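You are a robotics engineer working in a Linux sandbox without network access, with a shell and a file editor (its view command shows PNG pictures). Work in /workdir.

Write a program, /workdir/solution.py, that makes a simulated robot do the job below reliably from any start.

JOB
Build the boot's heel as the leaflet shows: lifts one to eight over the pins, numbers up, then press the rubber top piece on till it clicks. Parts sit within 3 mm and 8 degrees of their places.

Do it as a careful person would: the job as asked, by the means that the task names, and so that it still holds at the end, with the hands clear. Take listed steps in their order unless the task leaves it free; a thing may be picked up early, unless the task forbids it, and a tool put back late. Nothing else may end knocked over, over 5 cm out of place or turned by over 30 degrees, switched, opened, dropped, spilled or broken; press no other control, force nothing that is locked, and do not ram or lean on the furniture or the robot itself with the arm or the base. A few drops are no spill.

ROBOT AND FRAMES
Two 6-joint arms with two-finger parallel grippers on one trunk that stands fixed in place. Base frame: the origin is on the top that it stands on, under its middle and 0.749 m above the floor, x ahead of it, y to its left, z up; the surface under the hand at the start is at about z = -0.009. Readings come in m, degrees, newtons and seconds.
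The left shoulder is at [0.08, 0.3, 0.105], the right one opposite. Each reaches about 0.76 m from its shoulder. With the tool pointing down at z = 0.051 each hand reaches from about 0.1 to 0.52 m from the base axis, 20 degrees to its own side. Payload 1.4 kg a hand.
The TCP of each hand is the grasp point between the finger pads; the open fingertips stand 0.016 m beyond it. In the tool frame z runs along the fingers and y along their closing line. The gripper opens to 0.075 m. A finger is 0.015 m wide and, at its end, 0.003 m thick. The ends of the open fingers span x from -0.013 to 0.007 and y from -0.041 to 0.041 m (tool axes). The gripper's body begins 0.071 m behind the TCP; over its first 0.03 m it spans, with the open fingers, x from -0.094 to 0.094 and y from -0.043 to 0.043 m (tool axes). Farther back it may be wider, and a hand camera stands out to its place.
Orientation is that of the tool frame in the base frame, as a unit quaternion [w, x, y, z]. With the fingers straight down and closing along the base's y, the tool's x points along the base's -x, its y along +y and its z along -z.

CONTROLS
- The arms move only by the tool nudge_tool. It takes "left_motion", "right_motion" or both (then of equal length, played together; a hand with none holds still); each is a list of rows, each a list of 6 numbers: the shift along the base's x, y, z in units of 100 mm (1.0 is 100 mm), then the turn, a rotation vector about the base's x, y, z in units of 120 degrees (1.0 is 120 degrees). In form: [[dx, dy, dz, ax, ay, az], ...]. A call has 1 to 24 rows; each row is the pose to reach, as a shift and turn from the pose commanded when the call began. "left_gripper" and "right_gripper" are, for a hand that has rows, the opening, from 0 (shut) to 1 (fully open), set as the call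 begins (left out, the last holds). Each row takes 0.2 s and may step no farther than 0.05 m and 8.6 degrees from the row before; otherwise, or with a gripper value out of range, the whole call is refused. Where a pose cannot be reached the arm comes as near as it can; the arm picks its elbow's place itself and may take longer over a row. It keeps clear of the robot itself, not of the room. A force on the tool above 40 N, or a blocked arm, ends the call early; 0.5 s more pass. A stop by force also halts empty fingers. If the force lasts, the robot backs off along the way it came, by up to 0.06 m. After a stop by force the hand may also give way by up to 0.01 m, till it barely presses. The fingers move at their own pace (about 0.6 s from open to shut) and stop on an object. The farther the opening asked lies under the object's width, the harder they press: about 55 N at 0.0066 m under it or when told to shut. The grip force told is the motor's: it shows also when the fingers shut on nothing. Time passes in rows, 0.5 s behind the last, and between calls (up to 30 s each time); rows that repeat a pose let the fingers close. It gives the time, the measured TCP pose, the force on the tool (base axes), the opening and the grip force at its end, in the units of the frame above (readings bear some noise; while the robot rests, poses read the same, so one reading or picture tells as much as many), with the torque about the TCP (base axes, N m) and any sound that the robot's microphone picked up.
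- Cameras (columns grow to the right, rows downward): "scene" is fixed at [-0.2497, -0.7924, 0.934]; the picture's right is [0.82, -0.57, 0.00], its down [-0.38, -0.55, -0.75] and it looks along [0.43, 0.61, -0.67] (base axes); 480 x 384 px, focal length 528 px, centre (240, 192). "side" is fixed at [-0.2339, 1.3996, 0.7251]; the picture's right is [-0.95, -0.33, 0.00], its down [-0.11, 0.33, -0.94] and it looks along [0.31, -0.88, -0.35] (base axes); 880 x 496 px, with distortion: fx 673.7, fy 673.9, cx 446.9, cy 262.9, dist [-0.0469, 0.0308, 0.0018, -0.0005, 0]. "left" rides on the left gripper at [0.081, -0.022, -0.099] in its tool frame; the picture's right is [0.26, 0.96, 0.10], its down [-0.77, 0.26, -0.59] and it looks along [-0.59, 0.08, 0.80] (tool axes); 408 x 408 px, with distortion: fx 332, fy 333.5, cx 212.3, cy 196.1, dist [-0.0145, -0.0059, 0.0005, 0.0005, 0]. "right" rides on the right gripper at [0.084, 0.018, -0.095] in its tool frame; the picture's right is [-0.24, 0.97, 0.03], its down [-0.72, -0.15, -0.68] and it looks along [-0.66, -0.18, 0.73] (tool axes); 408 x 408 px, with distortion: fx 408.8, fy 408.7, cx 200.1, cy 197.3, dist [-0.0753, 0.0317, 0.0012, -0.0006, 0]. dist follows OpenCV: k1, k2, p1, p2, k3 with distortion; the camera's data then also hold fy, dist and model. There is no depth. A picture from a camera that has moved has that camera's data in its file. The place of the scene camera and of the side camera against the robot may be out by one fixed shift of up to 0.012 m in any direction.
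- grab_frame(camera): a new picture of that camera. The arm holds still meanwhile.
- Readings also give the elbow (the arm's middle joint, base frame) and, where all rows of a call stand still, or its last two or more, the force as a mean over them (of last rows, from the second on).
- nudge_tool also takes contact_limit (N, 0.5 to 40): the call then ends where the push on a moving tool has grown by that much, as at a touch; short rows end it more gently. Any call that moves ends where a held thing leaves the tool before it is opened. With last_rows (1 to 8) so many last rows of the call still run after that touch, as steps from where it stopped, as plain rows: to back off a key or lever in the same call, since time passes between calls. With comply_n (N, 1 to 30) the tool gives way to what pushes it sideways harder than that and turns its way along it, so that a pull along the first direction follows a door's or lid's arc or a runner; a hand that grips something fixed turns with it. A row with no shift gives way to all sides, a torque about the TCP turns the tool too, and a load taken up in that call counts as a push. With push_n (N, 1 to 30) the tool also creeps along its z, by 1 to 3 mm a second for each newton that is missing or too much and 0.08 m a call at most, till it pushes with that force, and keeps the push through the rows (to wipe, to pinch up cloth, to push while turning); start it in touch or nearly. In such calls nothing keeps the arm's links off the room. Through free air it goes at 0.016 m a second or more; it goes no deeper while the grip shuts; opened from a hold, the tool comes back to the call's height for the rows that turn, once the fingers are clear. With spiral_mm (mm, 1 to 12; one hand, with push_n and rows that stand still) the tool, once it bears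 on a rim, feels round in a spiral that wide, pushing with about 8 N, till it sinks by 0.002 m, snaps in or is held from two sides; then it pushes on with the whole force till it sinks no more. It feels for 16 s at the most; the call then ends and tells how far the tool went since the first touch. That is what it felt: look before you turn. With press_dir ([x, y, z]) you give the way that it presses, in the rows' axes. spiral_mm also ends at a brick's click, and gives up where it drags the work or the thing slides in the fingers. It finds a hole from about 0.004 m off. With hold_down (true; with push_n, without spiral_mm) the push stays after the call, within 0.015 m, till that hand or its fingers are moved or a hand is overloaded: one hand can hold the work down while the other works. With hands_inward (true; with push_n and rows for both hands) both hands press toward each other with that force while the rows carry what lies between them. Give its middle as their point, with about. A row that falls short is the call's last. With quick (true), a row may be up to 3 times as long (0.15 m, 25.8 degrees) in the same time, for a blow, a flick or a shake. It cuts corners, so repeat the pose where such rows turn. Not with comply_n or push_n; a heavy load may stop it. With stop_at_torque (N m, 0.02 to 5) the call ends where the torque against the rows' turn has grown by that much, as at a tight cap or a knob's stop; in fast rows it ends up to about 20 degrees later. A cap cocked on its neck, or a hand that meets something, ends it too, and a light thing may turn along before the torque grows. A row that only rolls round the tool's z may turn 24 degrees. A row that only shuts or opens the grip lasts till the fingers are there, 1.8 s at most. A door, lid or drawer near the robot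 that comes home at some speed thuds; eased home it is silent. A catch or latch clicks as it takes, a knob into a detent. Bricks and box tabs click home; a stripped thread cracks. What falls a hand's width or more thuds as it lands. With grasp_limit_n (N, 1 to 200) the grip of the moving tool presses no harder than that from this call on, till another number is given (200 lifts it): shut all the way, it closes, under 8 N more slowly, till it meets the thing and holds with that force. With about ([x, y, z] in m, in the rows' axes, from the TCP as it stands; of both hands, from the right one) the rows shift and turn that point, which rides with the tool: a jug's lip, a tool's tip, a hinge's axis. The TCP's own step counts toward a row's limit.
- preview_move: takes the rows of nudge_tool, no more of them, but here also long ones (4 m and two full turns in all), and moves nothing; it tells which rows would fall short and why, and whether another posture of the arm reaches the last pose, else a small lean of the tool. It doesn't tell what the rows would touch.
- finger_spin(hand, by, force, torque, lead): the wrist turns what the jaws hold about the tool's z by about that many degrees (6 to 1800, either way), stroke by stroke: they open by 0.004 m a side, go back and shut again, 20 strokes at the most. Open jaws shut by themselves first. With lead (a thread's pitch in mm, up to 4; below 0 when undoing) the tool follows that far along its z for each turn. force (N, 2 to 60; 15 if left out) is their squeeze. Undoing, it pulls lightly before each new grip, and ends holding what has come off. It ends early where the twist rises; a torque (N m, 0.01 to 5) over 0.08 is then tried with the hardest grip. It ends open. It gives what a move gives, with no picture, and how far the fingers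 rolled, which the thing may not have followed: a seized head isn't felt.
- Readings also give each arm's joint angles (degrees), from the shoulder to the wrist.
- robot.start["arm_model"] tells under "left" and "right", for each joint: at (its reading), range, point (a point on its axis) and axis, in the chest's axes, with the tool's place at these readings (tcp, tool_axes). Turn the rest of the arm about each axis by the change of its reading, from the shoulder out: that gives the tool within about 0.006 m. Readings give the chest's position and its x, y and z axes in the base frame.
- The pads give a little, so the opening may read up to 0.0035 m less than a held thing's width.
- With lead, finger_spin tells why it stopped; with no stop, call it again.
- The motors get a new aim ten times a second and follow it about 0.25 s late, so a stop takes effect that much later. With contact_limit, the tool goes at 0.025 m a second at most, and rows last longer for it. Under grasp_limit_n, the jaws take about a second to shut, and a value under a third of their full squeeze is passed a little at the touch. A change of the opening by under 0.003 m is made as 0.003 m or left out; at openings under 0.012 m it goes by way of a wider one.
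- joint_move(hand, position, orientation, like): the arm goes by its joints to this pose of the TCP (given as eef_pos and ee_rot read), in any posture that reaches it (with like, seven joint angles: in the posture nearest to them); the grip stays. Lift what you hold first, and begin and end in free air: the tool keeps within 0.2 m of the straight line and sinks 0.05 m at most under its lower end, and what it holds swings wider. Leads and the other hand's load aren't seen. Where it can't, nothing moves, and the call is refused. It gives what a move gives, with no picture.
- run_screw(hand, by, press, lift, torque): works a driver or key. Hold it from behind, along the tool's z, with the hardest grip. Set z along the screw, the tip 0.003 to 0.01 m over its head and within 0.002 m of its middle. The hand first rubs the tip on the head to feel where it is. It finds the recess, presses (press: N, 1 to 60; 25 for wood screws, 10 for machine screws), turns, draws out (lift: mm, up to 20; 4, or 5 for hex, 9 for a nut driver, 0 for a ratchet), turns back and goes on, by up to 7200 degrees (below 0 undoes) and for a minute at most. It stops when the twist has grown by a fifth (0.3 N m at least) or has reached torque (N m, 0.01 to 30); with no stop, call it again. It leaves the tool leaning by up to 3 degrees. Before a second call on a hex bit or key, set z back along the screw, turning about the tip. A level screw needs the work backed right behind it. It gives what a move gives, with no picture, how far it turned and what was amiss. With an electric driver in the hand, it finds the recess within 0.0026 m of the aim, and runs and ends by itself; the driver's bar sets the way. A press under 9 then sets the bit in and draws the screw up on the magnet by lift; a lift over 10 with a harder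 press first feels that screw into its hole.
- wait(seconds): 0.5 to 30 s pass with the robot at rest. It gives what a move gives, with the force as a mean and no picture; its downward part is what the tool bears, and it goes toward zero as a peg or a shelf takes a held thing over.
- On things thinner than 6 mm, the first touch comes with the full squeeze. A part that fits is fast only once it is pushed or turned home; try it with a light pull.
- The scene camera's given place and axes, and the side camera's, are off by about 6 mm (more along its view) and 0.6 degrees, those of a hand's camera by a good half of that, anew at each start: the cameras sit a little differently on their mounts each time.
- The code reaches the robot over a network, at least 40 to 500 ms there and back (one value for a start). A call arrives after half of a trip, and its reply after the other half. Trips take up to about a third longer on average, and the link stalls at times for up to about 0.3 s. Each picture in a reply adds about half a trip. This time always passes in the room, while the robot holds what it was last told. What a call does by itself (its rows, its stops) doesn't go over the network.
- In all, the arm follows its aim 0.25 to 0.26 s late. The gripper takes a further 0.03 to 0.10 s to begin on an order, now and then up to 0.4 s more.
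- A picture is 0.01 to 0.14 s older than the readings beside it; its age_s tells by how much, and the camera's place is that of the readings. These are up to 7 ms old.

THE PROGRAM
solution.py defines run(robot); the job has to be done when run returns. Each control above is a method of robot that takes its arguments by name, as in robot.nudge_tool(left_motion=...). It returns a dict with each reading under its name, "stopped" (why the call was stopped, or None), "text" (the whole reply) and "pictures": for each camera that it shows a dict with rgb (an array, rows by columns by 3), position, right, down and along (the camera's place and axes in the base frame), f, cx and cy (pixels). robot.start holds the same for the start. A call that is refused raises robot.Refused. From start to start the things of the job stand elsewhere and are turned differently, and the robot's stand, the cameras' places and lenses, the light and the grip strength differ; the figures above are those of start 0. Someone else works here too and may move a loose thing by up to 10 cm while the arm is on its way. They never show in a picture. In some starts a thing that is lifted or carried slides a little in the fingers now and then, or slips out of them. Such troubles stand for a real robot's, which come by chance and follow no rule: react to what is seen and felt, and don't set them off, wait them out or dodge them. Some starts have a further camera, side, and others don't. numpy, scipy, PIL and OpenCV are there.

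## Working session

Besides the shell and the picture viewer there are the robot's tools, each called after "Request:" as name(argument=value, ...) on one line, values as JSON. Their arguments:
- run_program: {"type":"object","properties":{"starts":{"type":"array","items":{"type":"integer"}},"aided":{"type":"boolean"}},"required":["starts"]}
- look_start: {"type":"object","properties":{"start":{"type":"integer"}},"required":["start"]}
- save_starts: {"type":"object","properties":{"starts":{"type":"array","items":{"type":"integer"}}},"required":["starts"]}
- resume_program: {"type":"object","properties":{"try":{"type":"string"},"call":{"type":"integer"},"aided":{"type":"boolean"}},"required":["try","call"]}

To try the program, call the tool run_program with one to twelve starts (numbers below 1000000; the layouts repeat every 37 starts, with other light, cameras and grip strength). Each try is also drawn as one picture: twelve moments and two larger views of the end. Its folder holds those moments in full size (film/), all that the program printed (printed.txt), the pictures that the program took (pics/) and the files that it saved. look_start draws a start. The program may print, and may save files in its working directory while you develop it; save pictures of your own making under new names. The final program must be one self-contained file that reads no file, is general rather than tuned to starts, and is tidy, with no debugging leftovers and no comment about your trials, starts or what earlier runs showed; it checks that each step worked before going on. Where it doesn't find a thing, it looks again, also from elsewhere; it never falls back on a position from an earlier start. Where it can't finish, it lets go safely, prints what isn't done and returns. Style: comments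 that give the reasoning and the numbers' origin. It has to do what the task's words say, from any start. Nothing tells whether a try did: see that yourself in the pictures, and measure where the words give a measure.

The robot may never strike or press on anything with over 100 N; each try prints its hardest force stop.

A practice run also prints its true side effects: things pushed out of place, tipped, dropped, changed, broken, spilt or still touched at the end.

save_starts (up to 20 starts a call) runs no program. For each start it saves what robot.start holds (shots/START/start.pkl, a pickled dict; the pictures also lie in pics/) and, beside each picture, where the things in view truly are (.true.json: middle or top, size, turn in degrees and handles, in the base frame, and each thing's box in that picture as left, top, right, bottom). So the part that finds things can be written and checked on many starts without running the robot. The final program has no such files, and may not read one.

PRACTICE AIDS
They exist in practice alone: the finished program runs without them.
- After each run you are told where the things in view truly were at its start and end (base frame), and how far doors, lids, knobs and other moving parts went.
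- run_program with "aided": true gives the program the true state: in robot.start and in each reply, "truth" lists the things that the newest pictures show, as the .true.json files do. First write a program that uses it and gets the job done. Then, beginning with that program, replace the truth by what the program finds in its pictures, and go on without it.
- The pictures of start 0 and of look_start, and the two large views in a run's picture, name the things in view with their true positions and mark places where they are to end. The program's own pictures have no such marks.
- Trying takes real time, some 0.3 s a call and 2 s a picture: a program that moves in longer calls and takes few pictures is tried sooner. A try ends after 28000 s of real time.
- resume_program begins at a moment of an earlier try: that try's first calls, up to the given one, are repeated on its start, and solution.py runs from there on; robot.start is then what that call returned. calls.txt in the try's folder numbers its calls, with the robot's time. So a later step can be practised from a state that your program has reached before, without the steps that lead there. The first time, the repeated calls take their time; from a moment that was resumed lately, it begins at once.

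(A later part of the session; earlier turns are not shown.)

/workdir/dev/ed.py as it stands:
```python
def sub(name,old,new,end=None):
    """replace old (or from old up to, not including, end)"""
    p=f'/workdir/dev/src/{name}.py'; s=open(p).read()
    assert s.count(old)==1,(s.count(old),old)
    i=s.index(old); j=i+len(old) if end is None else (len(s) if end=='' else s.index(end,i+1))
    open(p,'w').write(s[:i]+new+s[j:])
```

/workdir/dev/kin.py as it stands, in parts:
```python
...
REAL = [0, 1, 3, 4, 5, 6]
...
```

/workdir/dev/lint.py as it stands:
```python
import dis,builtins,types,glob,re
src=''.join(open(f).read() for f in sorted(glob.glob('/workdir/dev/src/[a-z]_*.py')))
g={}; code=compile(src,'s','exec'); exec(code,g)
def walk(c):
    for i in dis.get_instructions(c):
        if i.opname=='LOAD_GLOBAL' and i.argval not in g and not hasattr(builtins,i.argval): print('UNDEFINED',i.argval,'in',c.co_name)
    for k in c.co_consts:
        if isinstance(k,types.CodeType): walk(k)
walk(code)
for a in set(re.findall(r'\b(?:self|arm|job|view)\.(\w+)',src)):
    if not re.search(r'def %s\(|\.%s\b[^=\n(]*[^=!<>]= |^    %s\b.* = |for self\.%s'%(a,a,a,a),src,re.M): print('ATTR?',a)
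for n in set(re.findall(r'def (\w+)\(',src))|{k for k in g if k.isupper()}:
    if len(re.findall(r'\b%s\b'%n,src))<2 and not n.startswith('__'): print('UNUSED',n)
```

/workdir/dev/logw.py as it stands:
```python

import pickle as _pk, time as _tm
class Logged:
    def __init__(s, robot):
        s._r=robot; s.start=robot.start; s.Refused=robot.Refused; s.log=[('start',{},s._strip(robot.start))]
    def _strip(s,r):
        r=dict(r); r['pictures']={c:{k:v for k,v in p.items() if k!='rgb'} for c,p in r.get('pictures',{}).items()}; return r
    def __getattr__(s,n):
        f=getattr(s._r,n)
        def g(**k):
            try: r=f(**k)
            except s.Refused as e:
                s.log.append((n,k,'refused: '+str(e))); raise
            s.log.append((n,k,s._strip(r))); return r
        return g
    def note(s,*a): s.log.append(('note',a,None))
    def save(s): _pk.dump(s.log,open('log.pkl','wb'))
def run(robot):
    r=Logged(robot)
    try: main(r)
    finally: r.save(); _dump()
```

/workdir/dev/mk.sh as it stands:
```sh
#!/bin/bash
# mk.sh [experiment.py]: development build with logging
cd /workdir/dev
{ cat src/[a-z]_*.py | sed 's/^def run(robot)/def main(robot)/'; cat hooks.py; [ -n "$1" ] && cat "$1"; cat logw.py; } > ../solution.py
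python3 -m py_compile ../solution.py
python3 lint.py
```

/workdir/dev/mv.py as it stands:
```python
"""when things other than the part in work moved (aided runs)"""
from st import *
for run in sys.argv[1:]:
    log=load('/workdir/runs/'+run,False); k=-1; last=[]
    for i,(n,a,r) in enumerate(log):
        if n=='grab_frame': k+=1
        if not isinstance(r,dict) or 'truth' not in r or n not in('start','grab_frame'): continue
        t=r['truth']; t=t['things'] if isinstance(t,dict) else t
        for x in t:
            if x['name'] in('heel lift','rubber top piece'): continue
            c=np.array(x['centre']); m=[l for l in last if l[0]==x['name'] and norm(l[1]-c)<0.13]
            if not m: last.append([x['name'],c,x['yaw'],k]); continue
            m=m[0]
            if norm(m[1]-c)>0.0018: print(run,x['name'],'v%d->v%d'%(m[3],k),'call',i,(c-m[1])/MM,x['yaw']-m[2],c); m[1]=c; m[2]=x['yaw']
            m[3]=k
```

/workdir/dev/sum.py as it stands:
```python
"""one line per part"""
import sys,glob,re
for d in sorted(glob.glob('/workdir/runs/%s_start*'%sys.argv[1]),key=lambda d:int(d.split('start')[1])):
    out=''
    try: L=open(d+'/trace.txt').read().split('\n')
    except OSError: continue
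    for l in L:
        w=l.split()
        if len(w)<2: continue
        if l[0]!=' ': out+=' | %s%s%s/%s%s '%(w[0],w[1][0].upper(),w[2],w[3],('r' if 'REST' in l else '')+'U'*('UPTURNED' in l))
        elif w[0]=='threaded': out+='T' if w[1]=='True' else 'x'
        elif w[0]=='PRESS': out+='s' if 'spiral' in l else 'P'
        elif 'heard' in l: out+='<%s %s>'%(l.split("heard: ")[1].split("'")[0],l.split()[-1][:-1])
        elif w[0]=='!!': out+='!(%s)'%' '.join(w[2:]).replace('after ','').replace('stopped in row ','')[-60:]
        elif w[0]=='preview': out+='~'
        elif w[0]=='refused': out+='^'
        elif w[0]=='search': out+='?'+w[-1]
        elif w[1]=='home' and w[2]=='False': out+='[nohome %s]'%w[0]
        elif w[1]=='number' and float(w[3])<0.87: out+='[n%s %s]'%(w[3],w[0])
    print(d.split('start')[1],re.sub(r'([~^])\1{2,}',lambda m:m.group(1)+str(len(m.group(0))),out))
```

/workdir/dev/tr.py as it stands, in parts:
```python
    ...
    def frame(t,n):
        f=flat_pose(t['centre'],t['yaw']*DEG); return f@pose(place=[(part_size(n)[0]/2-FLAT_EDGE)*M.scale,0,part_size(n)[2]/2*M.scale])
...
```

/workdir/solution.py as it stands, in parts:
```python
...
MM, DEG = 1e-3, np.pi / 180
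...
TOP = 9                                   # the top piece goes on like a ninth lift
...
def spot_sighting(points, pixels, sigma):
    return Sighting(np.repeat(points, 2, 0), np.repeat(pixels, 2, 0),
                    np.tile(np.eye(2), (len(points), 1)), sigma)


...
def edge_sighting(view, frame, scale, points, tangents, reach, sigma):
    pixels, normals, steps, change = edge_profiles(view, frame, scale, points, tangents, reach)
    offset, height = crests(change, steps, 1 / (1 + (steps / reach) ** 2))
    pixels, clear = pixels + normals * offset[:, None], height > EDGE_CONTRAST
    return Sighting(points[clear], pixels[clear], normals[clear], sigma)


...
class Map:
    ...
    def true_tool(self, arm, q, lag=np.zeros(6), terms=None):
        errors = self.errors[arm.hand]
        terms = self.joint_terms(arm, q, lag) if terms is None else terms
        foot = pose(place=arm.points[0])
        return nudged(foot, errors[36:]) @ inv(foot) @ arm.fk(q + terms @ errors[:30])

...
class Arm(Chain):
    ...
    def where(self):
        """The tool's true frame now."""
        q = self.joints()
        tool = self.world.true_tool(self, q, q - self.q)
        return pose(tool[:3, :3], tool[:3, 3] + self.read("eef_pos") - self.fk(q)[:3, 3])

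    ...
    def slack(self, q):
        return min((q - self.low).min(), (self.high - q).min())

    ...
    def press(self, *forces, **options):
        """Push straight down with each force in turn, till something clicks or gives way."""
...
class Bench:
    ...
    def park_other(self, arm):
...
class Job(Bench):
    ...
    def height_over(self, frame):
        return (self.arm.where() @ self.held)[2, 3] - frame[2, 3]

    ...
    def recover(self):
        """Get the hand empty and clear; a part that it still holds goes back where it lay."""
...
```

```bash
cd /workdir/dev && export OMP_NUM_THREADS=1; python3 sum.py 035; grep -h JIG ../runs/035_start*/trace.txt | sed 's/  JIG 9 //; s/aim //; s/slip //; s/  */ /g; s/v[0-9]* r[0-9]* / /g'; python3 mv.py 035_start{140,141,144,166}
```

```text
140  | 1L90/24 T | 2R0/0r  | 2L180/-18 [n0.25 v49]T | 3R180/24 T | 4L180/0r  | 4L0/24 T | 5R-90/-24 [n0.00 v77]xxT | 6L180/6r  | 6L180/-18 T | 7R-90/-24 [n0.00 v99]T | 8L0/24 T | 9L0/24 [n0.26 v113][n0.00 v158]TP<snap 20>P
141  | 1R180/24 T | 2L180/-18 T | 3L180/-18 T | 4R0/36r  | 4L180/-18 T | 5L0/-18r  | 5L180/-18 T | 6L180/-18 T | 7R180/24 T | 8R180/0r  | 8R180/24 [n0.57 v102]T | 9L180/-18 xxxxxxxxxT<snap 18>P
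144  | 1R180/-6r  | 1R180/24 T | 2R180/30 T | 3L0/18 xxxxT | 4R180/24 T | 5R-90/-24 T | 6L90/18 T | 7L0/18 T | 8L0/18 xT | 9L0/24 TP<snap 20>P
166  | 1R90/18 T | 2L0/18 T | 3L-90/18r  | 3L0/18 T | 4R180/0r  | 4R90/18 T | 5L0/18 T | 6R90/18 xxT | 7L0/18 T | 8R0/18r  | 8R90/18 T | 9L0/18 [n0.00 v110][n0.00 v153]TP<snap 20>P
l (-2.0,0.1) (-0.9,0.3,-2.9) (-0.9,-0.1,-2.4) (0.5,1.0,-2.3) (0.5,0.9,-2.6)v119 [-0. 0. -0.] [0 0 0]
l (0.9,1.7) (1.2,2.4,0.3) (1.1,2.5,0.8) (0.8,1.2,1.2) (0.3,1.0,-3.0)v126 [ 0. -0. 0.] [0 0 0]
l (-0.8,0.9) (-0.2,0.6,-3.3) (-0.5,0.2,-2.5) (-0.6,-0.3,-2.1) (0.3,0.7,-2.9)v131 [ 0. -0. 0.] [0 0 0]
l (0.5,-0.8) (-0.2,-0.3,-3.1) (0.4,1.0,-2.8) (-0.5,-0.1,-2.6) (-0.1,0.2,-2.7)v136 [-0. -0. -0.] [0 0 0]
l (-0.8,-0.5) (-0.7,-0.5,-3.2) (-0.1,0.4,-2.5) (0.3,0.6,-2.2) (0.4,1.0,-2.7)v141 [-0. -0. -0.] [0 0 0]
l (-0.4,-1.3) (-0.7,0.0,-2.9) (-0.8,0.1,-2.2) (-0.6,0.1,-2.3) (0.6,1.1,-2.6)v146 [-0. 0. -0.] [0 0 0]
l (-0.9,1.4) (-0.3,1.0,-2.9) (-0.5,0.7,-2.8) (-0.6,0.1,-2.6) (-1.1,-0.3,-2.9)v151 [ 0. -0. 0.] [0 0 0]
l (-0.5,1.0) (-0.5,0.4,-2.8) (0.3,0.8,-1.9) (-0.6,0.2,-2.4) (-0.2,0.4,-2.8)v157 [ 0. -0. 0.] [0 0 0]
l (-2.1,-0.7) (-1.3,-0.6,0.5) (-0.2,-0.5,-0.1) (-0.5,-0.8,-0.1) (-0.2,-0.5,-0.1)v115 [ 0.5 -0. 0.3] [ 0 -3 0]
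l (1.4,1.6) (1.7,1.9,2.7) (-0.1,0.7,-0.4) (0.4,0.0,-0.5) (0.6,0.3,-0.6)v121 [ 0.2 -0. 0.2] [ 0 -2 0]
l (-0.1,1.1) (-0.1,0.1,-1.2) (0.3,0.5,-0.9) (-0.1,0.0,-0.9) (0.1,0.3,-0.8)v126 [-0.2 0. -0.2] [0 1 0]
l (1.4,-1.4) (-0.3,-0.4,-0.4) (-0.0,-0.1,-0.3) (0.2,-0.0,-0.3) (0.1,-0.2,-0.3)v134 [-0.1 -0. -0.1] [0 1 0]
l (-0.4,-0.6) (-0.2,-0.4,-1.0) (-0.4,-0.4,-0.8) (-0.3,-0.2,-0.8) (-0.4,-0.3,-0.8)v139 [-0.1 -0. -0.1] [0 1 0]
l (0.6,-1.6) (0.4,-2.0,2.4) (-0.7,-2.8,2.3) (-0.8,-4.6,2.1) (-0.4,-0.4,-0.3)v145 [0.3 0.2 0.2] [ 0 -1 0]
l (-1.1,1.4) (-1.6,2.0,2.4) (-2.3,0.5,1.9) (-0.0,0.2,-0.7) (-0.3,0.1,-0.7)v150 [ 0.2 -0. 0.1] [ 0 -1 0]
l (-0.1,1.6) (0.0,2.2,2.9) (-0.1,2.0,3.0) (-0.6,-0.4,-0.7) (0.2,0.1,-0.5)v156 [ 0.3 -0. 0.2] [ 0 -2 0]
l (-1.9,-0.6) (-2.0,-0.7,0.4) (-0.9,0.3,-2.2) (-0.6,0.3,-2.0) (-1.2,-0.1,-2.3)v112 [ 0. -0. 0.] [0 0 0]
l (1.0,1.6) (0.6,2.6,0.4) (1.0,3.1,0.6) (1.8,2.8,0.6) (0.1,0.9,-2.4)v119 [0. 0. 0.] [0 0 0]
l (-0.2,1.5) (-0.3,1.6,0.2) (-0.2,1.0,-2.6) (-0.5,0.3,-2.4) (-0.1,0.5,-2.5)v126 [ 0. -0. 0.] [0 0 0]
l (0.5,-1.3) (0.2,-1.7,0.5) (1.1,-1.8,0.4) (3.0,-3.4,0.8) (-0.2,0.5,-2.7)v131 [0. 0. 0.] [0 0 0]
l (-1.3,0.2) (-1.0,-0.4,-2.9) (-0.1,0.9,-2.6) (-0.6,0.1,-2.1) (-0.7,0.1,-2.9)v139 [0. 0. 0.] [0 0 0]
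l (0.2,-1.8) (-0.5,-2.1,-0.0) (2.1,-3.7,0.3) (3.3,-3.8,0.5) (2.6,-3.9,0.2)v144 [ 0. -0. 0.] [0 0 0]
l (-1.3,1.3) (-2.0,1.7,0.2) (-1.2,0.0,-2.7) (-0.5,0.2,-2.6) (0.1,0.9,-2.8)v150 [0. 0. 0.] [0 0 0]
l (-0.6,0.6) (0.0,1.2,-3.0) (-0.3,0.0,-2.4) (0.1,0.4,-2.3) (0.2,0.4,-2.6)v155 [0. 0. 0.] [0 0 0]
l (-1.7,-0.6) (-1.6,0.2,-0.3) (-1.0,-2.3,-0.2) (1.8,-1.7,-0.1) (0.1,-0.7,-0.7)v115 [-0. 0. -0.] [0 0 0]
l (1.6,2.0) (1.5,1.9,-0.0) (3.5,0.4,0.2) (1.6,0.6,-0.8) (5.3,-0.4,0.2)v120 [ 0. -0. 0.] [0 0 0]
l (-0.3,0.6) (-0.0,1.0,-3.4) (1.3,-1.5,-0.0) (2.7,-0.2,0.0) (1.7,-3.0,0.0)v125 [-0. -0. -0.] [0 0 0]
l (0.4,-1.3) (0.4,0.4,-3.8) (0.1,0.3,-3.1) (1.0,-0.1,-1.2) (0.5,0.2,-3.4)v130 [-0. 0. -0.] [0 0 0]
l (-0.0,0.0) (1.1,1.0,-3.4) (1.0,-2.0,0.0) (1.7,-3.2,-0.1) (0.3,-2.9,-0.3)v136 [-0. -0. -0.] [0 0 0]
l (-0.0,-1.9) (-0.2,-1.4,-0.4) (2.1,-4.1,-0.3) (1.6,-3.4,0.0) (2.0,-4.4,-0.0)v141 [-0. 0. -0.] [0 0 0]
l (-0.6,1.5) (0.1,0.6,-3.5) (0.2,0.9,-3.1) (1.3,0.1,-0.7) (-0.3,-0.3,-0.9)v146 [-0. -0. -0.] [0 0 0]
l (-0.4,1.8) (-0.3,0.6,-3.1) (0.1,0.7,-3.2) (0.3,-0.3,-0.4) (-0.5,0.4,-3.1)v152 [-0. 0. -0.] [0 0 0]
035_start140 ribbed board v55->v56 call 207 [-2.  0.  0.] -1.0 [ 0.26 -0.3   0.  ]
035_start144 ribbed board v46->v47 call 167 [-3. -1.  0.] 1.0 [ 0.28 -0.31  0.01]
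035_start166 ribbed board v35->v36 call 100 [-3.  2.  0.] -2.0 [ 0.36 -0.32  0.  ]
035_start166 ribbed board v81->v82 call 350 [ 3. -1.  0.] -4.0 [ 0.37 -0.33  0.  ]
035_start166 ribbed board v98->v99 call 430 [-1. -2.  0.] 0.0 [ 0.36 -0.33  0.  ]
035_start166 ribbed board v101->v102 call 443 [-4.  0.  0.] 1.0 [ 0.36 -0.33  0.  ]
```

```bash
cd /workdir/dev && export OMP_NUM_THREADS=1; python3 - <<'E'
from ed import sub
sub('b_see','''        if 0.8 < scale < 1.22:
''','''        if 0.8 < scale < 1.22:            # the kit's size varies, and the plane's height is a guess
''')
sub('b_see','''        if scores.max() > 0.8:
''','''        if scores.max() > 0.8:            # the best of eight needs less of a match than one alone
''')
sub('b_see','''def spot_sighting(points, pixels, sigma):
''','''def spot_sighting(points, pixels, sigma):
    """Points whose pixels are known both ways, unlike those on an edge."""
''')
sub('b_see','''def edge_sighting(view, frame, scale, points, tangents, reach, sigma):
''','''def edge_sighting(view, frame, scale, points, tangents, reach, sigma):
    """The strongest edges within `reach` pixels of these points; nearer ones are preferred."""
''')
sub('b_see','''    best = 0.86, None
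''','''    best = 0.86, None                     # a shadow may match much of the outline, but not all
''')
sub('c_map','''    def true_tool(self, arm, q, lag=np.zeros(6), terms=None):
''','''    def true_tool(self, arm, q, lag=np.zeros(6), terms=None):
        """Where the tool truly is when the joints read q, which is `lag` off their command."""
''')
sub('d_arm','''    def slack(self, q):
''','''    def slack(self, q):
        """The least angle by which a joint stays inside its range."""
''')
sub('d_arm','''            if why or (behind > 35 * MM and "push_n" not in options):
''','''            if why or (behind > 35 * MM and "push_n" not in options):     # far more than it sags
''')
sub('d_arm','''        way = np.where(abs(travel) > 0.1 * DEG, np.sign(travel), np.sign(end - self.seeds[13]))
''','''        way = np.where(abs(travel) > 0.1 * DEG, np.sign(travel), np.sign(end - self.MIDWAY))
''')
sub('a_base','''    REAL = [0, 1, 3, 4, 5, 6]             # the model's third joint is a dummy
''','''    REAL = [0, 1, 3, 4, 5, 6]             # the model's third joint is a dummy
    MIDWAY = np.radians([0, 25, 75, 75, 90, 0])           # half stretched, with the hand down
''')
sub('a_base','''        self.seeds = np.radians([[swing, 25, 75, 75, 90, roll] for swing in range(-120, 151, 30)
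                                 for roll in (-80, 0, 80)])
''','''        turns = itertools.product(range(-120, 151, 30), (-80, 0, 80))
        self.seeds = self.MIDWAY + np.radians([[swing, 0, 0, 0, 0, roll] for swing, roll in turns])
''')
sub('e_bench','''    def park_other(self, arm):
''','''    def park_other(self, arm):
        """Get every arm but this one out of the way."""
''')
sub('f_job','''# `tool` is the tool's frame in the part's frame.
''','''# `tool` is the tool's frame in the part's frame. Costs weigh one risk against another; their unit
# is that of a hand which leans by 16 degrees.
''')
sub('f_job','''            if best[0] < (14 if count == 0 else 18 + 2 * count):
''','''            if best[0] < (14 if count == 0 else 18 + 2 * count):      # two carries cost as much
''')
sub('f_job','''        arm.press(8, 16, 24)
''','''        arm.press(8, 16, 24)              # a push fit takes 5 to 25 N
''')
sub('f_job','''    def height_over(self, frame):
''','''    def height_over(self, frame):
        """How far the held part is above this frame."""
''')
sub('f_job','''    except Trouble as trouble:
        names = [f"lift {number}" for number in range(job.stacked + 1, TOP)] + ["the top piece"]
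''','''    except (Trouble, robot.Refused) as trouble:
        if job.held is not None:
            job.recover()
        names = [f"lift {number}" for number in range(job.stacked + 1, TOP)] + ["the top piece"]
''')
E
./mk.sh; awk 'length>100 {print FILENAME": "FNR": "length}' src/*.py; rm -rf src_old7; cp -r src src_old7; cat src/[a-z]_*.py > ../solution.py; python3 -m py_compile ../solution.py; python3 -m pyflakes ../solution.py 2>&1 | head; wc -l ../solution.py; grep -n -i "trial\|start \|runs\? \|debug\|open(" ../solution.py; grep -n -B3 -A1 "^# -----" ../solution.py | head -40
```

```text
python3.13: No module named pyflakes
1897 ../solution.py
674:    """The direction of the ribs under a lift, which may lie askew on them. They run on to one of
919:        """The argument for nudge_tool that runs through these joint angles."""
937:        """Run through these joint angles, one row of nudge_tool each."""
98-    return points, unit(ahead - points)
99-
100-
101:# ---------------------------------------------------------------------------------- geometry
102-
--
244-        return None
245-
246-
247:# ---------------------------------------------------------------------------------- pictures
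248-
--
705-    return best[1]
706-
707-
708:# ---------------------------------------------------------------------------------- the map
709-
--
852-        return np.vstack(rows), np.vstack(own)
853-
854-
855:# ---------------------------------------------------------------------------------- the arms
856-
--
1054-        return View(picture, self, self.joints(), self.joints() - self.q, self.read("width"))
1055-
1056-
1057:# ---------------------------------------------------------------------------------- the bench
1058-
--
1326-                    break
1327-
1328-
1329:# ---------------------------------------------------------------------------------- the job
1330-
```

Request:
run_program(starts=[1001,1003,1004,1005,1006,1007,1009,1012,1015,1019,1023,1031])

```text
start 1001: the program ran to its end; ended at 759 s after 416 calls; force stops 0; side effects: none; picture: runs/036_start1001/film.png
truly, at the start (base frame, m): heel lift middle [0.277, -0.361, 0.016], turned 67.0 degrees; heel lift middle [0.262, 0.243, 0.016], turned -97.0 degrees; heel lift middle [0.354, 0.154, 0.016], turned -102.0 degrees; heel lift middle [0.394, -0.31, 0.016], turned -103.0 degrees; heel lift middle [0.269, 0.154, 0.016], turned -85.0 degrees; heel lift middle [0.352, -0.396, 0.016], turned 63.0 degrees; heel lift middle [0.312, -0.282, 0.016], turned -114.0 degrees; heel lift middle [0.35, 0.238, 0.016], turned -94.0 degrees; rubber top piece middle [0.324, 0.428, 0.002], turned -57.0 degrees; ribbed board middle [0.334, -0.341, 0.005], turned -112.0 degrees; ribbed board middle [0.309, 0.194, 0.005], turned -87.0 degrees; sealed cement tin middle [0.677, 0.241, 0.067], turned 45.0 degrees; heel leaflet middle [0.624, -0.104, 0.129], turned -87.0 degrees;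 sneaker middle [0.633, -0.525, 0.047], turned 86.0 degrees
truly, at the end (base frame, m): heel lift middle [0.277, 0.004, 0.119], turned -94.0 degrees; heel lift middle [0.277, 0.003, 0.125], turned -93.0 degrees; heel lift middle [0.277, 0.002, 0.13], turned -95.0 degrees; heel lift middle [0.277, 0.001, 0.136], turned -93.0 degrees; heel lift middle [0.277, 0.001, 0.141], turned -93.0 degrees; heel lift middle [0.277, 0.0, 0.147], turned -94.0 degrees; heel lift middle [0.277, -0.001, 0.152], turned -95.0 degrees; heel lift middle [0.277, -0.002, 0.158], turned -94.0 degrees; rubber top piece middle [0.277, -0.002, 0.166], turned -94.0 degrees; ribbed board middle [0.334, -0.341, 0.005], turned -112.0 degrees
Part 9: it is no longer where it was.
The heel is built: eight lifts, and the top piece has clicked home.

start 1003: the program ran to its end; ended at 816 s after 445 calls; force stops 0; side effects: none; picture: runs/036_start1003/film.png
truly, at the start (base frame, m): heel lift middle [0.302, -0.307, 0.011], turned -105.0 degrees; heel lift middle [0.268, 0.232, 0.011], turned 89.0 degrees; heel lift middle [0.36, 0.153, 0.011], turned -55.0 degrees; heel lift middle [0.386, -0.342, 0.011], turned -108.0 degrees; heel lift middle [0.331, -0.224, 0.011], turned -101.0 degrees; heel lift middle [0.418, -0.256, 0.011], turned 58.0 degrees; heel lift middle [0.269, 0.147, 0.011], turned -75.0 degrees; heel lift middle [0.353, 0.233, 0.011], turned 95.0 degrees; rubber top piece middle [0.467, 0.349, -0.004], turned -3.0 degrees; ribbed board middle [0.36, -0.284, 0.0], turned -111.0 degrees; ribbed board middle [0.314, 0.187, 0.0], turned -88.0 degrees; sneaker middle [0.584, -0.517, 0.042], turned 61.0 degrees; heel leaflet middle [0.665, -0.081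, 0.119], turned -88.0 degrees; sealed cement tin middle [0.76, 0.269, 0.056], turned -32.0 degrees
truly, at the end (base frame, m): heel lift middle [0.318, 0.052, 0.121], turned -99.0 degrees; heel lift middle [0.318, 0.051, 0.127], turned -99.0 degrees; heel lift middle [0.318, 0.05, 0.132], turned -99.0 degrees; heel lift middle [0.318, 0.049, 0.138], turned -100.0 degrees; heel lift middle [0.318, 0.048, 0.144], turned -99.0 degrees; heel lift middle [0.318, 0.047, 0.15], turned -98.0 degrees; heel lift middle [0.317, 0.046, 0.156], turned -99.0 degrees; heel lift middle [0.317, 0.046, 0.162], turned -98.0 degrees; rubber top piece middle [0.317, 0.045, 0.17], turned -99.0 degrees
The heel is built: eight lifts, and the top piece has clicked home.

start 1004: the program ran to its end; ended at 843 s after 433 calls; force stops 0; side effects: none; picture: runs/036_start1004/film.png
truly, at the start (base frame, m): heel lift middle [0.296, -0.343, 0.019], turned 74.0 degrees; heel lift middle [0.177, 0.154, 0.019], turned 91.0 degrees; heel lift middle [0.282, 0.082, 0.019], turned -102.0 degrees; heel lift middle [0.415, -0.28, 0.019], turned -102.0 degrees; heel lift middle [0.19, 0.061, 0.019], turned -81.0 degrees; heel lift middle [0.388, -0.366, 0.019], turned 67.0 degrees; heel lift middle [0.328, -0.254, 0.019], turned -97.0 degrees; heel lift middle [0.264, 0.156, 0.019], turned 101.0 degrees; rubber top piece middle [0.429, 0.312, 0.004], turned 144.0 degrees; ribbed board middle [0.36, -0.312, 0.008], turned -105.0 degrees; ribbed board middle [0.226, 0.111, 0.008], turned -80.0 degrees; heel leaflet middle [0.631, -0.125, 0.123], turned -82.0 degrees; sneaker middle [0.632, -0.493, 0.05], turned 68.0 degrees; sealed cement tin middle [0.753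, 0.183, 0.06], turned -9.0 degrees
truly, at the end (base frame, m): heel lift middle [0.306, -0.015, 0.126], turned -92.0 degrees; heel lift middle [0.307, -0.015, 0.132], turned -91.0 degrees; heel lift middle [0.307, -0.016, 0.138], turned -91.0 degrees; heel lift middle [0.306, -0.017, 0.143], turned -90.0 degrees; heel lift middle [0.306, -0.018, 0.149], turned -91.0 degrees; heel lift middle [0.306, -0.018, 0.155], turned -90.0 degrees; heel lift middle [0.306, -0.02, 0.161], turned -93.0 degrees; heel lift middle [0.307, -0.02, 0.167], turned -92.0 degrees; rubber top piece middle [0.306, -0.021, 0.175], turned -91.0 degrees
The heel is built: eight lifts, and the top piece has clicked home.

start 1005: the program ran to its end; ended at 909 s after 505 calls; force stops 0; side effects: none; picture: runs/036_start1005/film.png
truly, at the start (base frame, m): heel lift middle [0.465, 0.129, 0.012], turned -127.0 degrees; heel lift middle [0.187, -0.249, 0.012], turned -109.0 degrees; heel lift middle [0.402, 0.231, 0.012], turned -114.0 degrees; heel lift middle [0.303, -0.208, 0.012], turned -86.0 degrees; heel lift middle [0.373, 0.14, 0.012], turned 59.0 degrees; heel lift middle [0.22, -0.169, 0.012], turned -104.0 degrees; heel lift middle [0.264, -0.284, 0.012], turned -105.0 degrees; heel lift middle [0.479, 0.206, 0.012], turned 90.0 degrees; rubber top piece middle [0.237, 0.115, -0.002], turned 166.0 degrees; ribbed board middle [0.429, 0.175, 0.001], turned -105.0 degrees; ribbed board middle [0.242, -0.232, 0.001], turned -113.0 degrees; sneaker middle [0.617, -0.52, 0.041], turned 93.0 degrees; heel leaflet middle [0.679, -0.101, 0.117], turned -102.0 degrees; sealed cement tin middle [0.762, 0.201, 0.055], turned 41.0 degrees
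truly, at the end (base frame, m): heel lift middle [0.339, 0.045, 0.121], turned -101.0 degrees; heel lift middle [0.339, 0.045, 0.126], turned -101.0 degrees; heel lift middle [0.339, 0.044, 0.132], turned -102.0 degrees; heel lift middle [0.339, 0.043, 0.138], turned -102.0 degrees; heel lift middle [0.339, 0.042, 0.144], turned -102.0 degrees; heel lift middle [0.339, 0.041, 0.15], turned -101.0 degrees; heel lift middle [0.338, 0.041, 0.155], turned -100.0 degrees; heel lift middle [0.338, 0.04, 0.161], turned -100.0 degrees; rubber top piece middle [0.338, 0.039, 0.17], turned -101.0 degrees
Part 6: the fingers do not get down beside it.
The heel is built: eight lifts, and the top piece has clicked home.

start 1006: the program ran to its end; ended at 894 s after 495 calls; force stops 0; side effects: none; picture: runs/036_start1006/film.png
truly, at the start (base frame, m): heel lift middle [0.179, -0.123, 0.011], turned -101.0 degrees; heel lift middle [0.299, -0.094, 0.011], turned 53.0 degrees; heel lift middle [0.26, -0.171, 0.011], turned 41.0 degrees; heel lift middle [0.296, 0.475, 0.011], turned -128.0 degrees; heel lift middle [0.286, 0.348, 0.011], turned -157.0 degrees; heel lift middle [0.223, -0.052, 0.011], turned 61.0 degrees; heel lift middle [0.231, 0.427, 0.011], turned 20.0 degrees; heel lift middle [0.347, 0.396, 0.011], turned -141.0 degrees; rubber top piece middle [0.401, 0.556, -0.003], turned 19.0 degrees; sneaker middle [0.353, -0.457, 0.04], turned -3.0 degrees; ribbed board middle [0.239, -0.11, 0.0], turned -119.0 degrees; ribbed board middle [0.289, 0.41, 0.0], turned -145.0 degrees; heel leaflet middle [0.538, -0.061, 0.133], turned -126.0 degrees
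truly, at the end (base frame, m): heel lift middle [0.313, 0.171, 0.123], turned -120.0 degrees; heel lift middle [0.312, 0.17, 0.129], turned -120.0 degrees; heel lift middle [0.312, 0.169, 0.135], turned -122.0 degrees; heel lift middle [0.311, 0.168, 0.14], turned -121.0 degrees; heel lift middle [0.311, 0.167, 0.146], turned -121.0 degrees; heel lift middle [0.31, 0.166, 0.152], turned -121.0 degrees; heel lift middle [0.31, 0.166, 0.158], turned -121.0 degrees; heel lift middle [0.31, 0.166, 0.164], turned -120.0 degrees; rubber top piece middle [0.309, 0.165, 0.173], turned -121.0 degrees; sneaker middle [0.353, -0.457, 0.04], turned -3.0 degrees; ribbed board middle [0.291, 0.41, 0.0], turned -145.0 degrees
Part 3: the fingers do not get down beside it.
The heel is built: eight lifts, and the top piece has clicked home.

start 1007: the program ran to its end; ended at 982 s after 518 calls; force stops 0; side effects: none; picture: runs/036_start1007/film.png
truly, at the start (base frame, m): heel lift middle [0.202, -0.192, 0.014], turned 116.0 degrees; heel lift middle [0.262, -0.081, 0.014], turned -115.0 degrees; heel lift middle [0.251, 0.405, 0.014], turned -103.0 degrees; heel lift middle [0.31, 0.302, 0.014], turned 66.0 degrees; heel lift middle [0.282, -0.169, 0.014], turned 107.0 degrees; heel lift middle [0.231, 0.316, 0.014], turned 86.0 degrees; heel lift middle [0.178, -0.116, 0.014], turned 103.0 degrees; heel lift middle [0.326, 0.382, 0.014], turned 79.0 degrees; rubber top piece middle [0.425, 0.517, -0.001], turned 48.0 degrees; ribbed board middle [0.279, 0.351, 0.003], turned -102.0 degrees; ribbed board middle [0.226, -0.133, 0.003], turned -75.0 degrees; sneaker middle [0.645, -0.312, 0.04], turned 101.0 degrees; heel leaflet middle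 [0.609, 0.076, 0.136], turned -93.0 degrees; sealed cement tin middle [0.755, 0.416, 0.057], turned -44.0 degrees
truly, at the end (base frame, m): heel lift middle [0.346, 0.163, 0.125], turned -94.0 degrees; heel lift middle [0.346, 0.163, 0.131], turned -94.0 degrees; heel lift middle [0.346, 0.162, 0.137], turned -94.0 degrees; heel lift middle [0.346, 0.161, 0.142], turned -94.0 degrees; heel lift middle [0.346, 0.16, 0.148], turned -94.0 degrees; heel lift middle [0.345, 0.159, 0.154], turned -94.0 degrees; heel lift middle [0.345, 0.158, 0.16], turned -94.0 degrees; heel lift middle [0.345, 0.157, 0.166], turned -94.0 degrees; rubber top piece middle [0.345, 0.156, 0.175], turned -94.0 degrees; ribbed board middle [0.278, 0.351, 0.003], turned -102.0 degrees
Part 9: it is no longer where it was.
The heel is built: eight lifts, and the top piece has clicked home.

start 1009: the program ran to its end; ended at 885 s after 454 calls; force stops 0; side effects: none; picture: runs/036_start1009/film.png
truly, at the start (base frame, m): heel lift middle [0.215, -0.39, 0.01], turned 102.0 degrees; heel lift middle [0.326, 0.219, 0.01], turned 94.0 degrees; heel lift middle [0.417, 0.146, 0.01], turned 83.0 degrees; heel lift middle [0.302, -0.314, 0.01], turned 121.0 degrees; heel lift middle [0.303, -0.394, 0.01], turned 91.0 degrees; heel lift middle [0.325, 0.147, 0.01], turned -78.0 degrees; heel lift middle [0.41, 0.23, 0.01], turned 100.0 degrees; heel lift middle [0.215, -0.303, 0.01], turned -70.0 degrees; rubber top piece middle [0.505, 0.247, -0.005], turned -74.0 degrees; ribbed board middle [0.368, 0.188, -0.001], turned -82.0 degrees; ribbed board middle [0.256, -0.349, -0.001], turned -90.0 degrees; heel leaflet middle [0.636, -0.098, 0.135], turned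 -99.0 degrees; sealed cement tin middle [0.744, 0.21, 0.058], turned 54.0 degrees; sneaker middle [0.691, -0.55, 0.037], turned 88.0 degrees
truly, at the end (base frame, m): heel lift middle [0.339, 0.007, 0.117], turned -98.0 degrees; heel lift middle [0.338, 0.006, 0.123], turned -96.0 degrees; heel lift middle [0.338, 0.005, 0.129], turned -97.0 degrees; heel lift middle [0.338, 0.004, 0.134], turned -97.0 degrees; heel lift middle [0.338, 0.003, 0.14], turned -97.0 degrees; heel lift middle [0.338, 0.002, 0.146], turned -97.0 degrees; heel lift middle [0.338, 0.002, 0.152], turned -96.0 degrees; heel lift middle [0.338, 0.001, 0.158], turned -97.0 degrees; rubber top piece middle [0.338, 0.0, 0.166], turned -98.0 degrees
The heel is built: eight lifts, and the top piece has clicked home.

start 1012: the program ran to its end; ended at 1036 s after 461 calls; force stops 0; side effects: none; picture: runs/036_start1012/film.png
truly, at the start (base frame, m): heel lift middle [0.311, -0.325, 0.015], turned 63.0 degrees; heel lift middle [0.449, 0.295, 0.015], turned -101.0 degrees; heel lift middle [0.501, 0.191, 0.015], turned -104.0 degrees; heel lift middle [0.406, -0.259, 0.015], turned 83.0 degrees; heel lift middle [0.418, 0.216, 0.015], turned 76.0 degrees; heel lift middle [0.519, 0.269, 0.015], turned 62.0 degrees; heel lift middle [0.33, -0.246, 0.015], turned 83.0 degrees; heel lift middle [0.392, -0.34, 0.015], turned 86.0 degrees; rubber top piece middle [0.214, 0.369, -0.001], turned -178.0 degrees; ribbed board middle [0.357, -0.29, 0.003], turned -103.0 degrees; ribbed board middle [0.473, 0.241, 0.003], turned -109.0 degrees; heel leaflet middle [0.585, -0.077, 0.117], turned -87.0 degrees; sneaker middle [0.631, -0.434, 0.041], turned 92.0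 degrees; sealed cement tin middle [0.718, 0.254, 0.059], turned -18.0 degrees
truly, at the end (base frame, m): heel lift middle [0.334, 0.061, 0.12], turned -93.0 degrees; heel lift middle [0.334, 0.06, 0.126], turned -94.0 degrees; heel lift middle [0.334, 0.06, 0.131], turned -93.0 degrees; heel lift middle [0.334, 0.059, 0.137], turned -93.0 degrees; heel lift middle [0.334, 0.058, 0.143], turned -93.0 degrees; heel lift middle [0.334, 0.057, 0.149], turned -94.0 degrees; heel lift middle [0.334, 0.056, 0.154], turned -95.0 degrees; heel lift middle [0.334, 0.056, 0.16], turned -95.0 degrees; rubber top piece middle [0.334, 0.055, 0.168], turned -95.0 degrees
Part 9: it is no longer where it was.
The heel is built: eight lifts, and the top piece has clicked home.

start 1015: the program ran to its end; ended at 848 s after 472 calls; force stops 0; side effects: none; picture: runs/036_start1015/film.png
truly, at the start (base frame, m): heel lift middle [0.288, -0.317, 0.016], turned -70.0 degrees; heel lift middle [0.272, 0.118, 0.016], turned 73.0 degrees; heel lift middle [0.369, -0.316, 0.016], turned 90.0 degrees; heel lift middle [0.195, 0.096, 0.016], turned 95.0 degrees; heel lift middle [0.175, 0.18, 0.016], turned -88.0 degrees; heel lift middle [0.359, -0.23, 0.016], turned 81.0 degrees; heel lift middle [0.282, -0.242, 0.016], turned 105.0 degrees; heel lift middle [0.257, 0.197, 0.016], turned -58.0 degrees; rubber top piece middle [0.295, 0.377, 0.001], turned 25.0 degrees; ribbed board middle [0.327, -0.276, 0.005], turned -83.0 degrees; ribbed board middle [0.223, 0.144, 0.005], turned -80.0 degrees; sealed cement tin middle [0.649, 0.356, 0.06], turned -11.0 degrees; heel leaflet middle [0.51, -0.007, 0.12], turned -80.0 degrees; sneaker middle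 [0.718, -0.424, 0.047], turned 61.0 degrees
truly, at the end (base frame, m): heel lift middle [0.272, 0.007, 0.123], turned -84.0 degrees; heel lift middle [0.272, 0.006, 0.129], turned -84.0 degrees; heel lift middle [0.272, 0.006, 0.135], turned -84.0 degrees; heel lift middle [0.273, 0.004, 0.14], turned -84.0 degrees; heel lift middle [0.272, 0.004, 0.146], turned -84.0 degrees; heel lift middle [0.273, 0.003, 0.152], turned -85.0 degrees; heel lift middle [0.272, 0.002, 0.158], turned -85.0 degrees; heel lift middle [0.272, 0.001, 0.163], turned -85.0 degrees; rubber top piece middle [0.273, 0.0, 0.172], turned -85.0 degrees
The heel is built: eight lifts, and the top piece has clicked home.

start 1019: the program ran to its end; ended at 765 s after 457 calls; force stops 0; side effects: none; picture: runs/036_start1019/film.png
truly, at the start (base frame, m): heel lift middle [0.249, -0.39, 0.015], turned -96.0 degrees; heel lift middle [0.167, 0.234, 0.015], turned 97.0 degrees; heel lift middle [0.27, 0.163, 0.015], turned 75.0 degrees; heel lift middle [0.342, -0.321, 0.015], turned 76.0 degrees; heel lift middle [0.177, 0.158, 0.015], turned -71.0 degrees; heel lift middle [0.331, -0.401, 0.015], turned 80.0 degrees; heel lift middle [0.248, -0.312, 0.015], turned -77.0 degrees; heel lift middle [0.254, 0.241, 0.015], turned 94.0 degrees; rubber top piece middle [0.361, 0.01, 0.001], turned 69.0 degrees; ribbed board middle [0.296, -0.355, 0.004], turned -94.0 degrees; sealed cement tin middle [0.618, 0.332, 0.062], turned -1.0 degrees; ribbed board middle [0.216, 0.198, 0.004], turned -81.0 degrees; sneaker middle [0.612, -0.442, 0.044], turned 118.0 degrees; heel leaflet middle [0.59, 0.012, 0.121], turned -85.0 degrees
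truly, at the end (base frame, m): heel lift middle [0.23, 0.008, 0.127], turned -85.0 degrees; heel lift middle [0.23, 0.007, 0.133], turned -82.0 degrees; heel lift middle [0.23, 0.006, 0.139], turned -83.0 degrees; heel lift middle [0.23, 0.006, 0.145], turned -84.0 degrees; heel lift middle [0.23, 0.004, 0.151], turned -84.0 degrees; heel lift middle [0.23, 0.004, 0.157], turned -83.0 degrees; heel lift middle [0.23, 0.003, 0.163], turned -82.0 degrees; heel lift middle [0.23, 0.002, 0.169], turned -83.0 degrees; rubber top piece middle [0.23, 0.001, 0.177], turned -85.0 degrees; ribbed board middle [0.295, -0.355, 0.004], turned -94.0 degrees
The heel is built: eight lifts, and the top piece has clicked home.

start 1023: the program ran to its end; ended at 1057 s after 579 calls; force stops 0; side effects: none; picture: runs/036_start1023/film.png
truly, at the start (base frame, m): heel lift middle [0.224, -0.285, 0.012], turned -92.0 degrees; heel lift middle [0.21, 0.229, 0.012], turned 81.0 degrees; heel lift middle [0.292, 0.231, 0.012], turned 105.0 degrees; heel lift middle [0.307, -0.309, 0.012], turned 69.0 degrees; heel lift middle [0.216, 0.334, 0.012], turned -89.0 degrees; heel lift middle [0.33, -0.218, 0.012], turned -102.0 degrees; heel lift middle [0.245, -0.206, 0.012], turned 73.0 degrees; heel lift middle [0.304, 0.319, 0.012], turned -88.0 degrees; rubber top piece middle [0.395, 0.054, -0.003], turned 70.0 degrees; ribbed board middle [0.274, -0.259, 0.001], turned -105.0 degrees; ribbed board middle [0.257, 0.28, 0.001], turned -93.0 degrees; sneaker middle [0.565, -0.374, 0.04], turned 104.0 degrees; sealed cement tin middle [0.619, 0.345, 0.053], turned 26.0 degrees; heel leaflet middle [0.58, -0.011, 0.122], turned -85.0 degrees
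truly, at the end (base frame, m): heel lift middle [0.233, 0.065, 0.121], turned -92.0 degrees; heel lift middle [0.233, 0.065, 0.126], turned -91.0 degrees; heel lift middle [0.233, 0.064, 0.132], turned -91.0 degrees; heel lift middle [0.233, 0.063, 0.138], turned -91.0 degrees; heel lift middle [0.233, 0.062, 0.144], turned -92.0 degrees; heel lift middle [0.233, 0.061, 0.15], turned -90.0 degrees; heel lift middle [0.233, 0.06, 0.156], turned -92.0 degrees; heel lift middle [0.233, 0.059, 0.161], turned -91.0 degrees; rubber top piece middle [0.233, 0.058, 0.17], turned -91.0 degrees
The heel is built: eight lifts, and the top piece has clicked home.

start 1031: the program ran to its end; ended at 781 s after 417 calls; force stops 0; side effects: none; picture: runs/036_start1031/film.png
truly, at the start (base frame, m): heel lift middle [0.283, -0.234, 0.01], turned 129.0 degrees; heel lift middle [0.279, 0.305, 0.01], turned -81.0 degrees; heel lift middle [0.273, 0.21, 0.01], turned -99.0 degrees; heel lift middle [0.198, -0.325, 0.01], turned 88.0 degrees; heel lift middle [0.353, 0.212, 0.01], turned -87.0 degrees; heel lift middle [0.279, -0.334, 0.01], turned 96.0 degrees; heel lift middle [0.199, -0.241, 0.01], turned 121.0 degrees; heel lift middle [0.361, 0.297, 0.01], turned -100.0 degrees; rubber top piece middle [0.089, 0.116, -0.004], turned 161.0 degrees; ribbed board middle [0.316, 0.253, -0.001], turned -95.0 degrees; ribbed board middle [0.24, -0.285, -0.001], turned -90.0 degrees; sneaker middle [0.587, -0.436, 0.037], turned 59.0 degrees; heel leaflet middle [0.562, -0.01, 0.128], turned -74.0 degrees; sealed cement tin middle [0.743, 0.366, 0.059], turned 12.0 degrees
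truly, at the end (base frame, m): heel lift middle [0.297, 0.077, 0.118], turned -92.0 degrees; heel lift middle [0.297, 0.076, 0.124], turned -92.0 degrees; heel lift middle [0.297, 0.075, 0.129], turned -93.0 degrees; heel lift middle [0.297, 0.074, 0.135], turned -93.0 degrees; heel lift middle [0.296, 0.074, 0.141], turned -93.0 degrees; heel lift middle [0.297, 0.072, 0.147], turned -92.0 degrees; heel lift middle [0.296, 0.072, 0.152], turned -92.0 degrees; heel lift middle [0.296, 0.071, 0.158], turned -93.0 degrees; rubber top piece middle [0.296, 0.07, 0.167], turned -92.0 degrees
The heel is built: eight lifts, and the top piece has clicked home.
```

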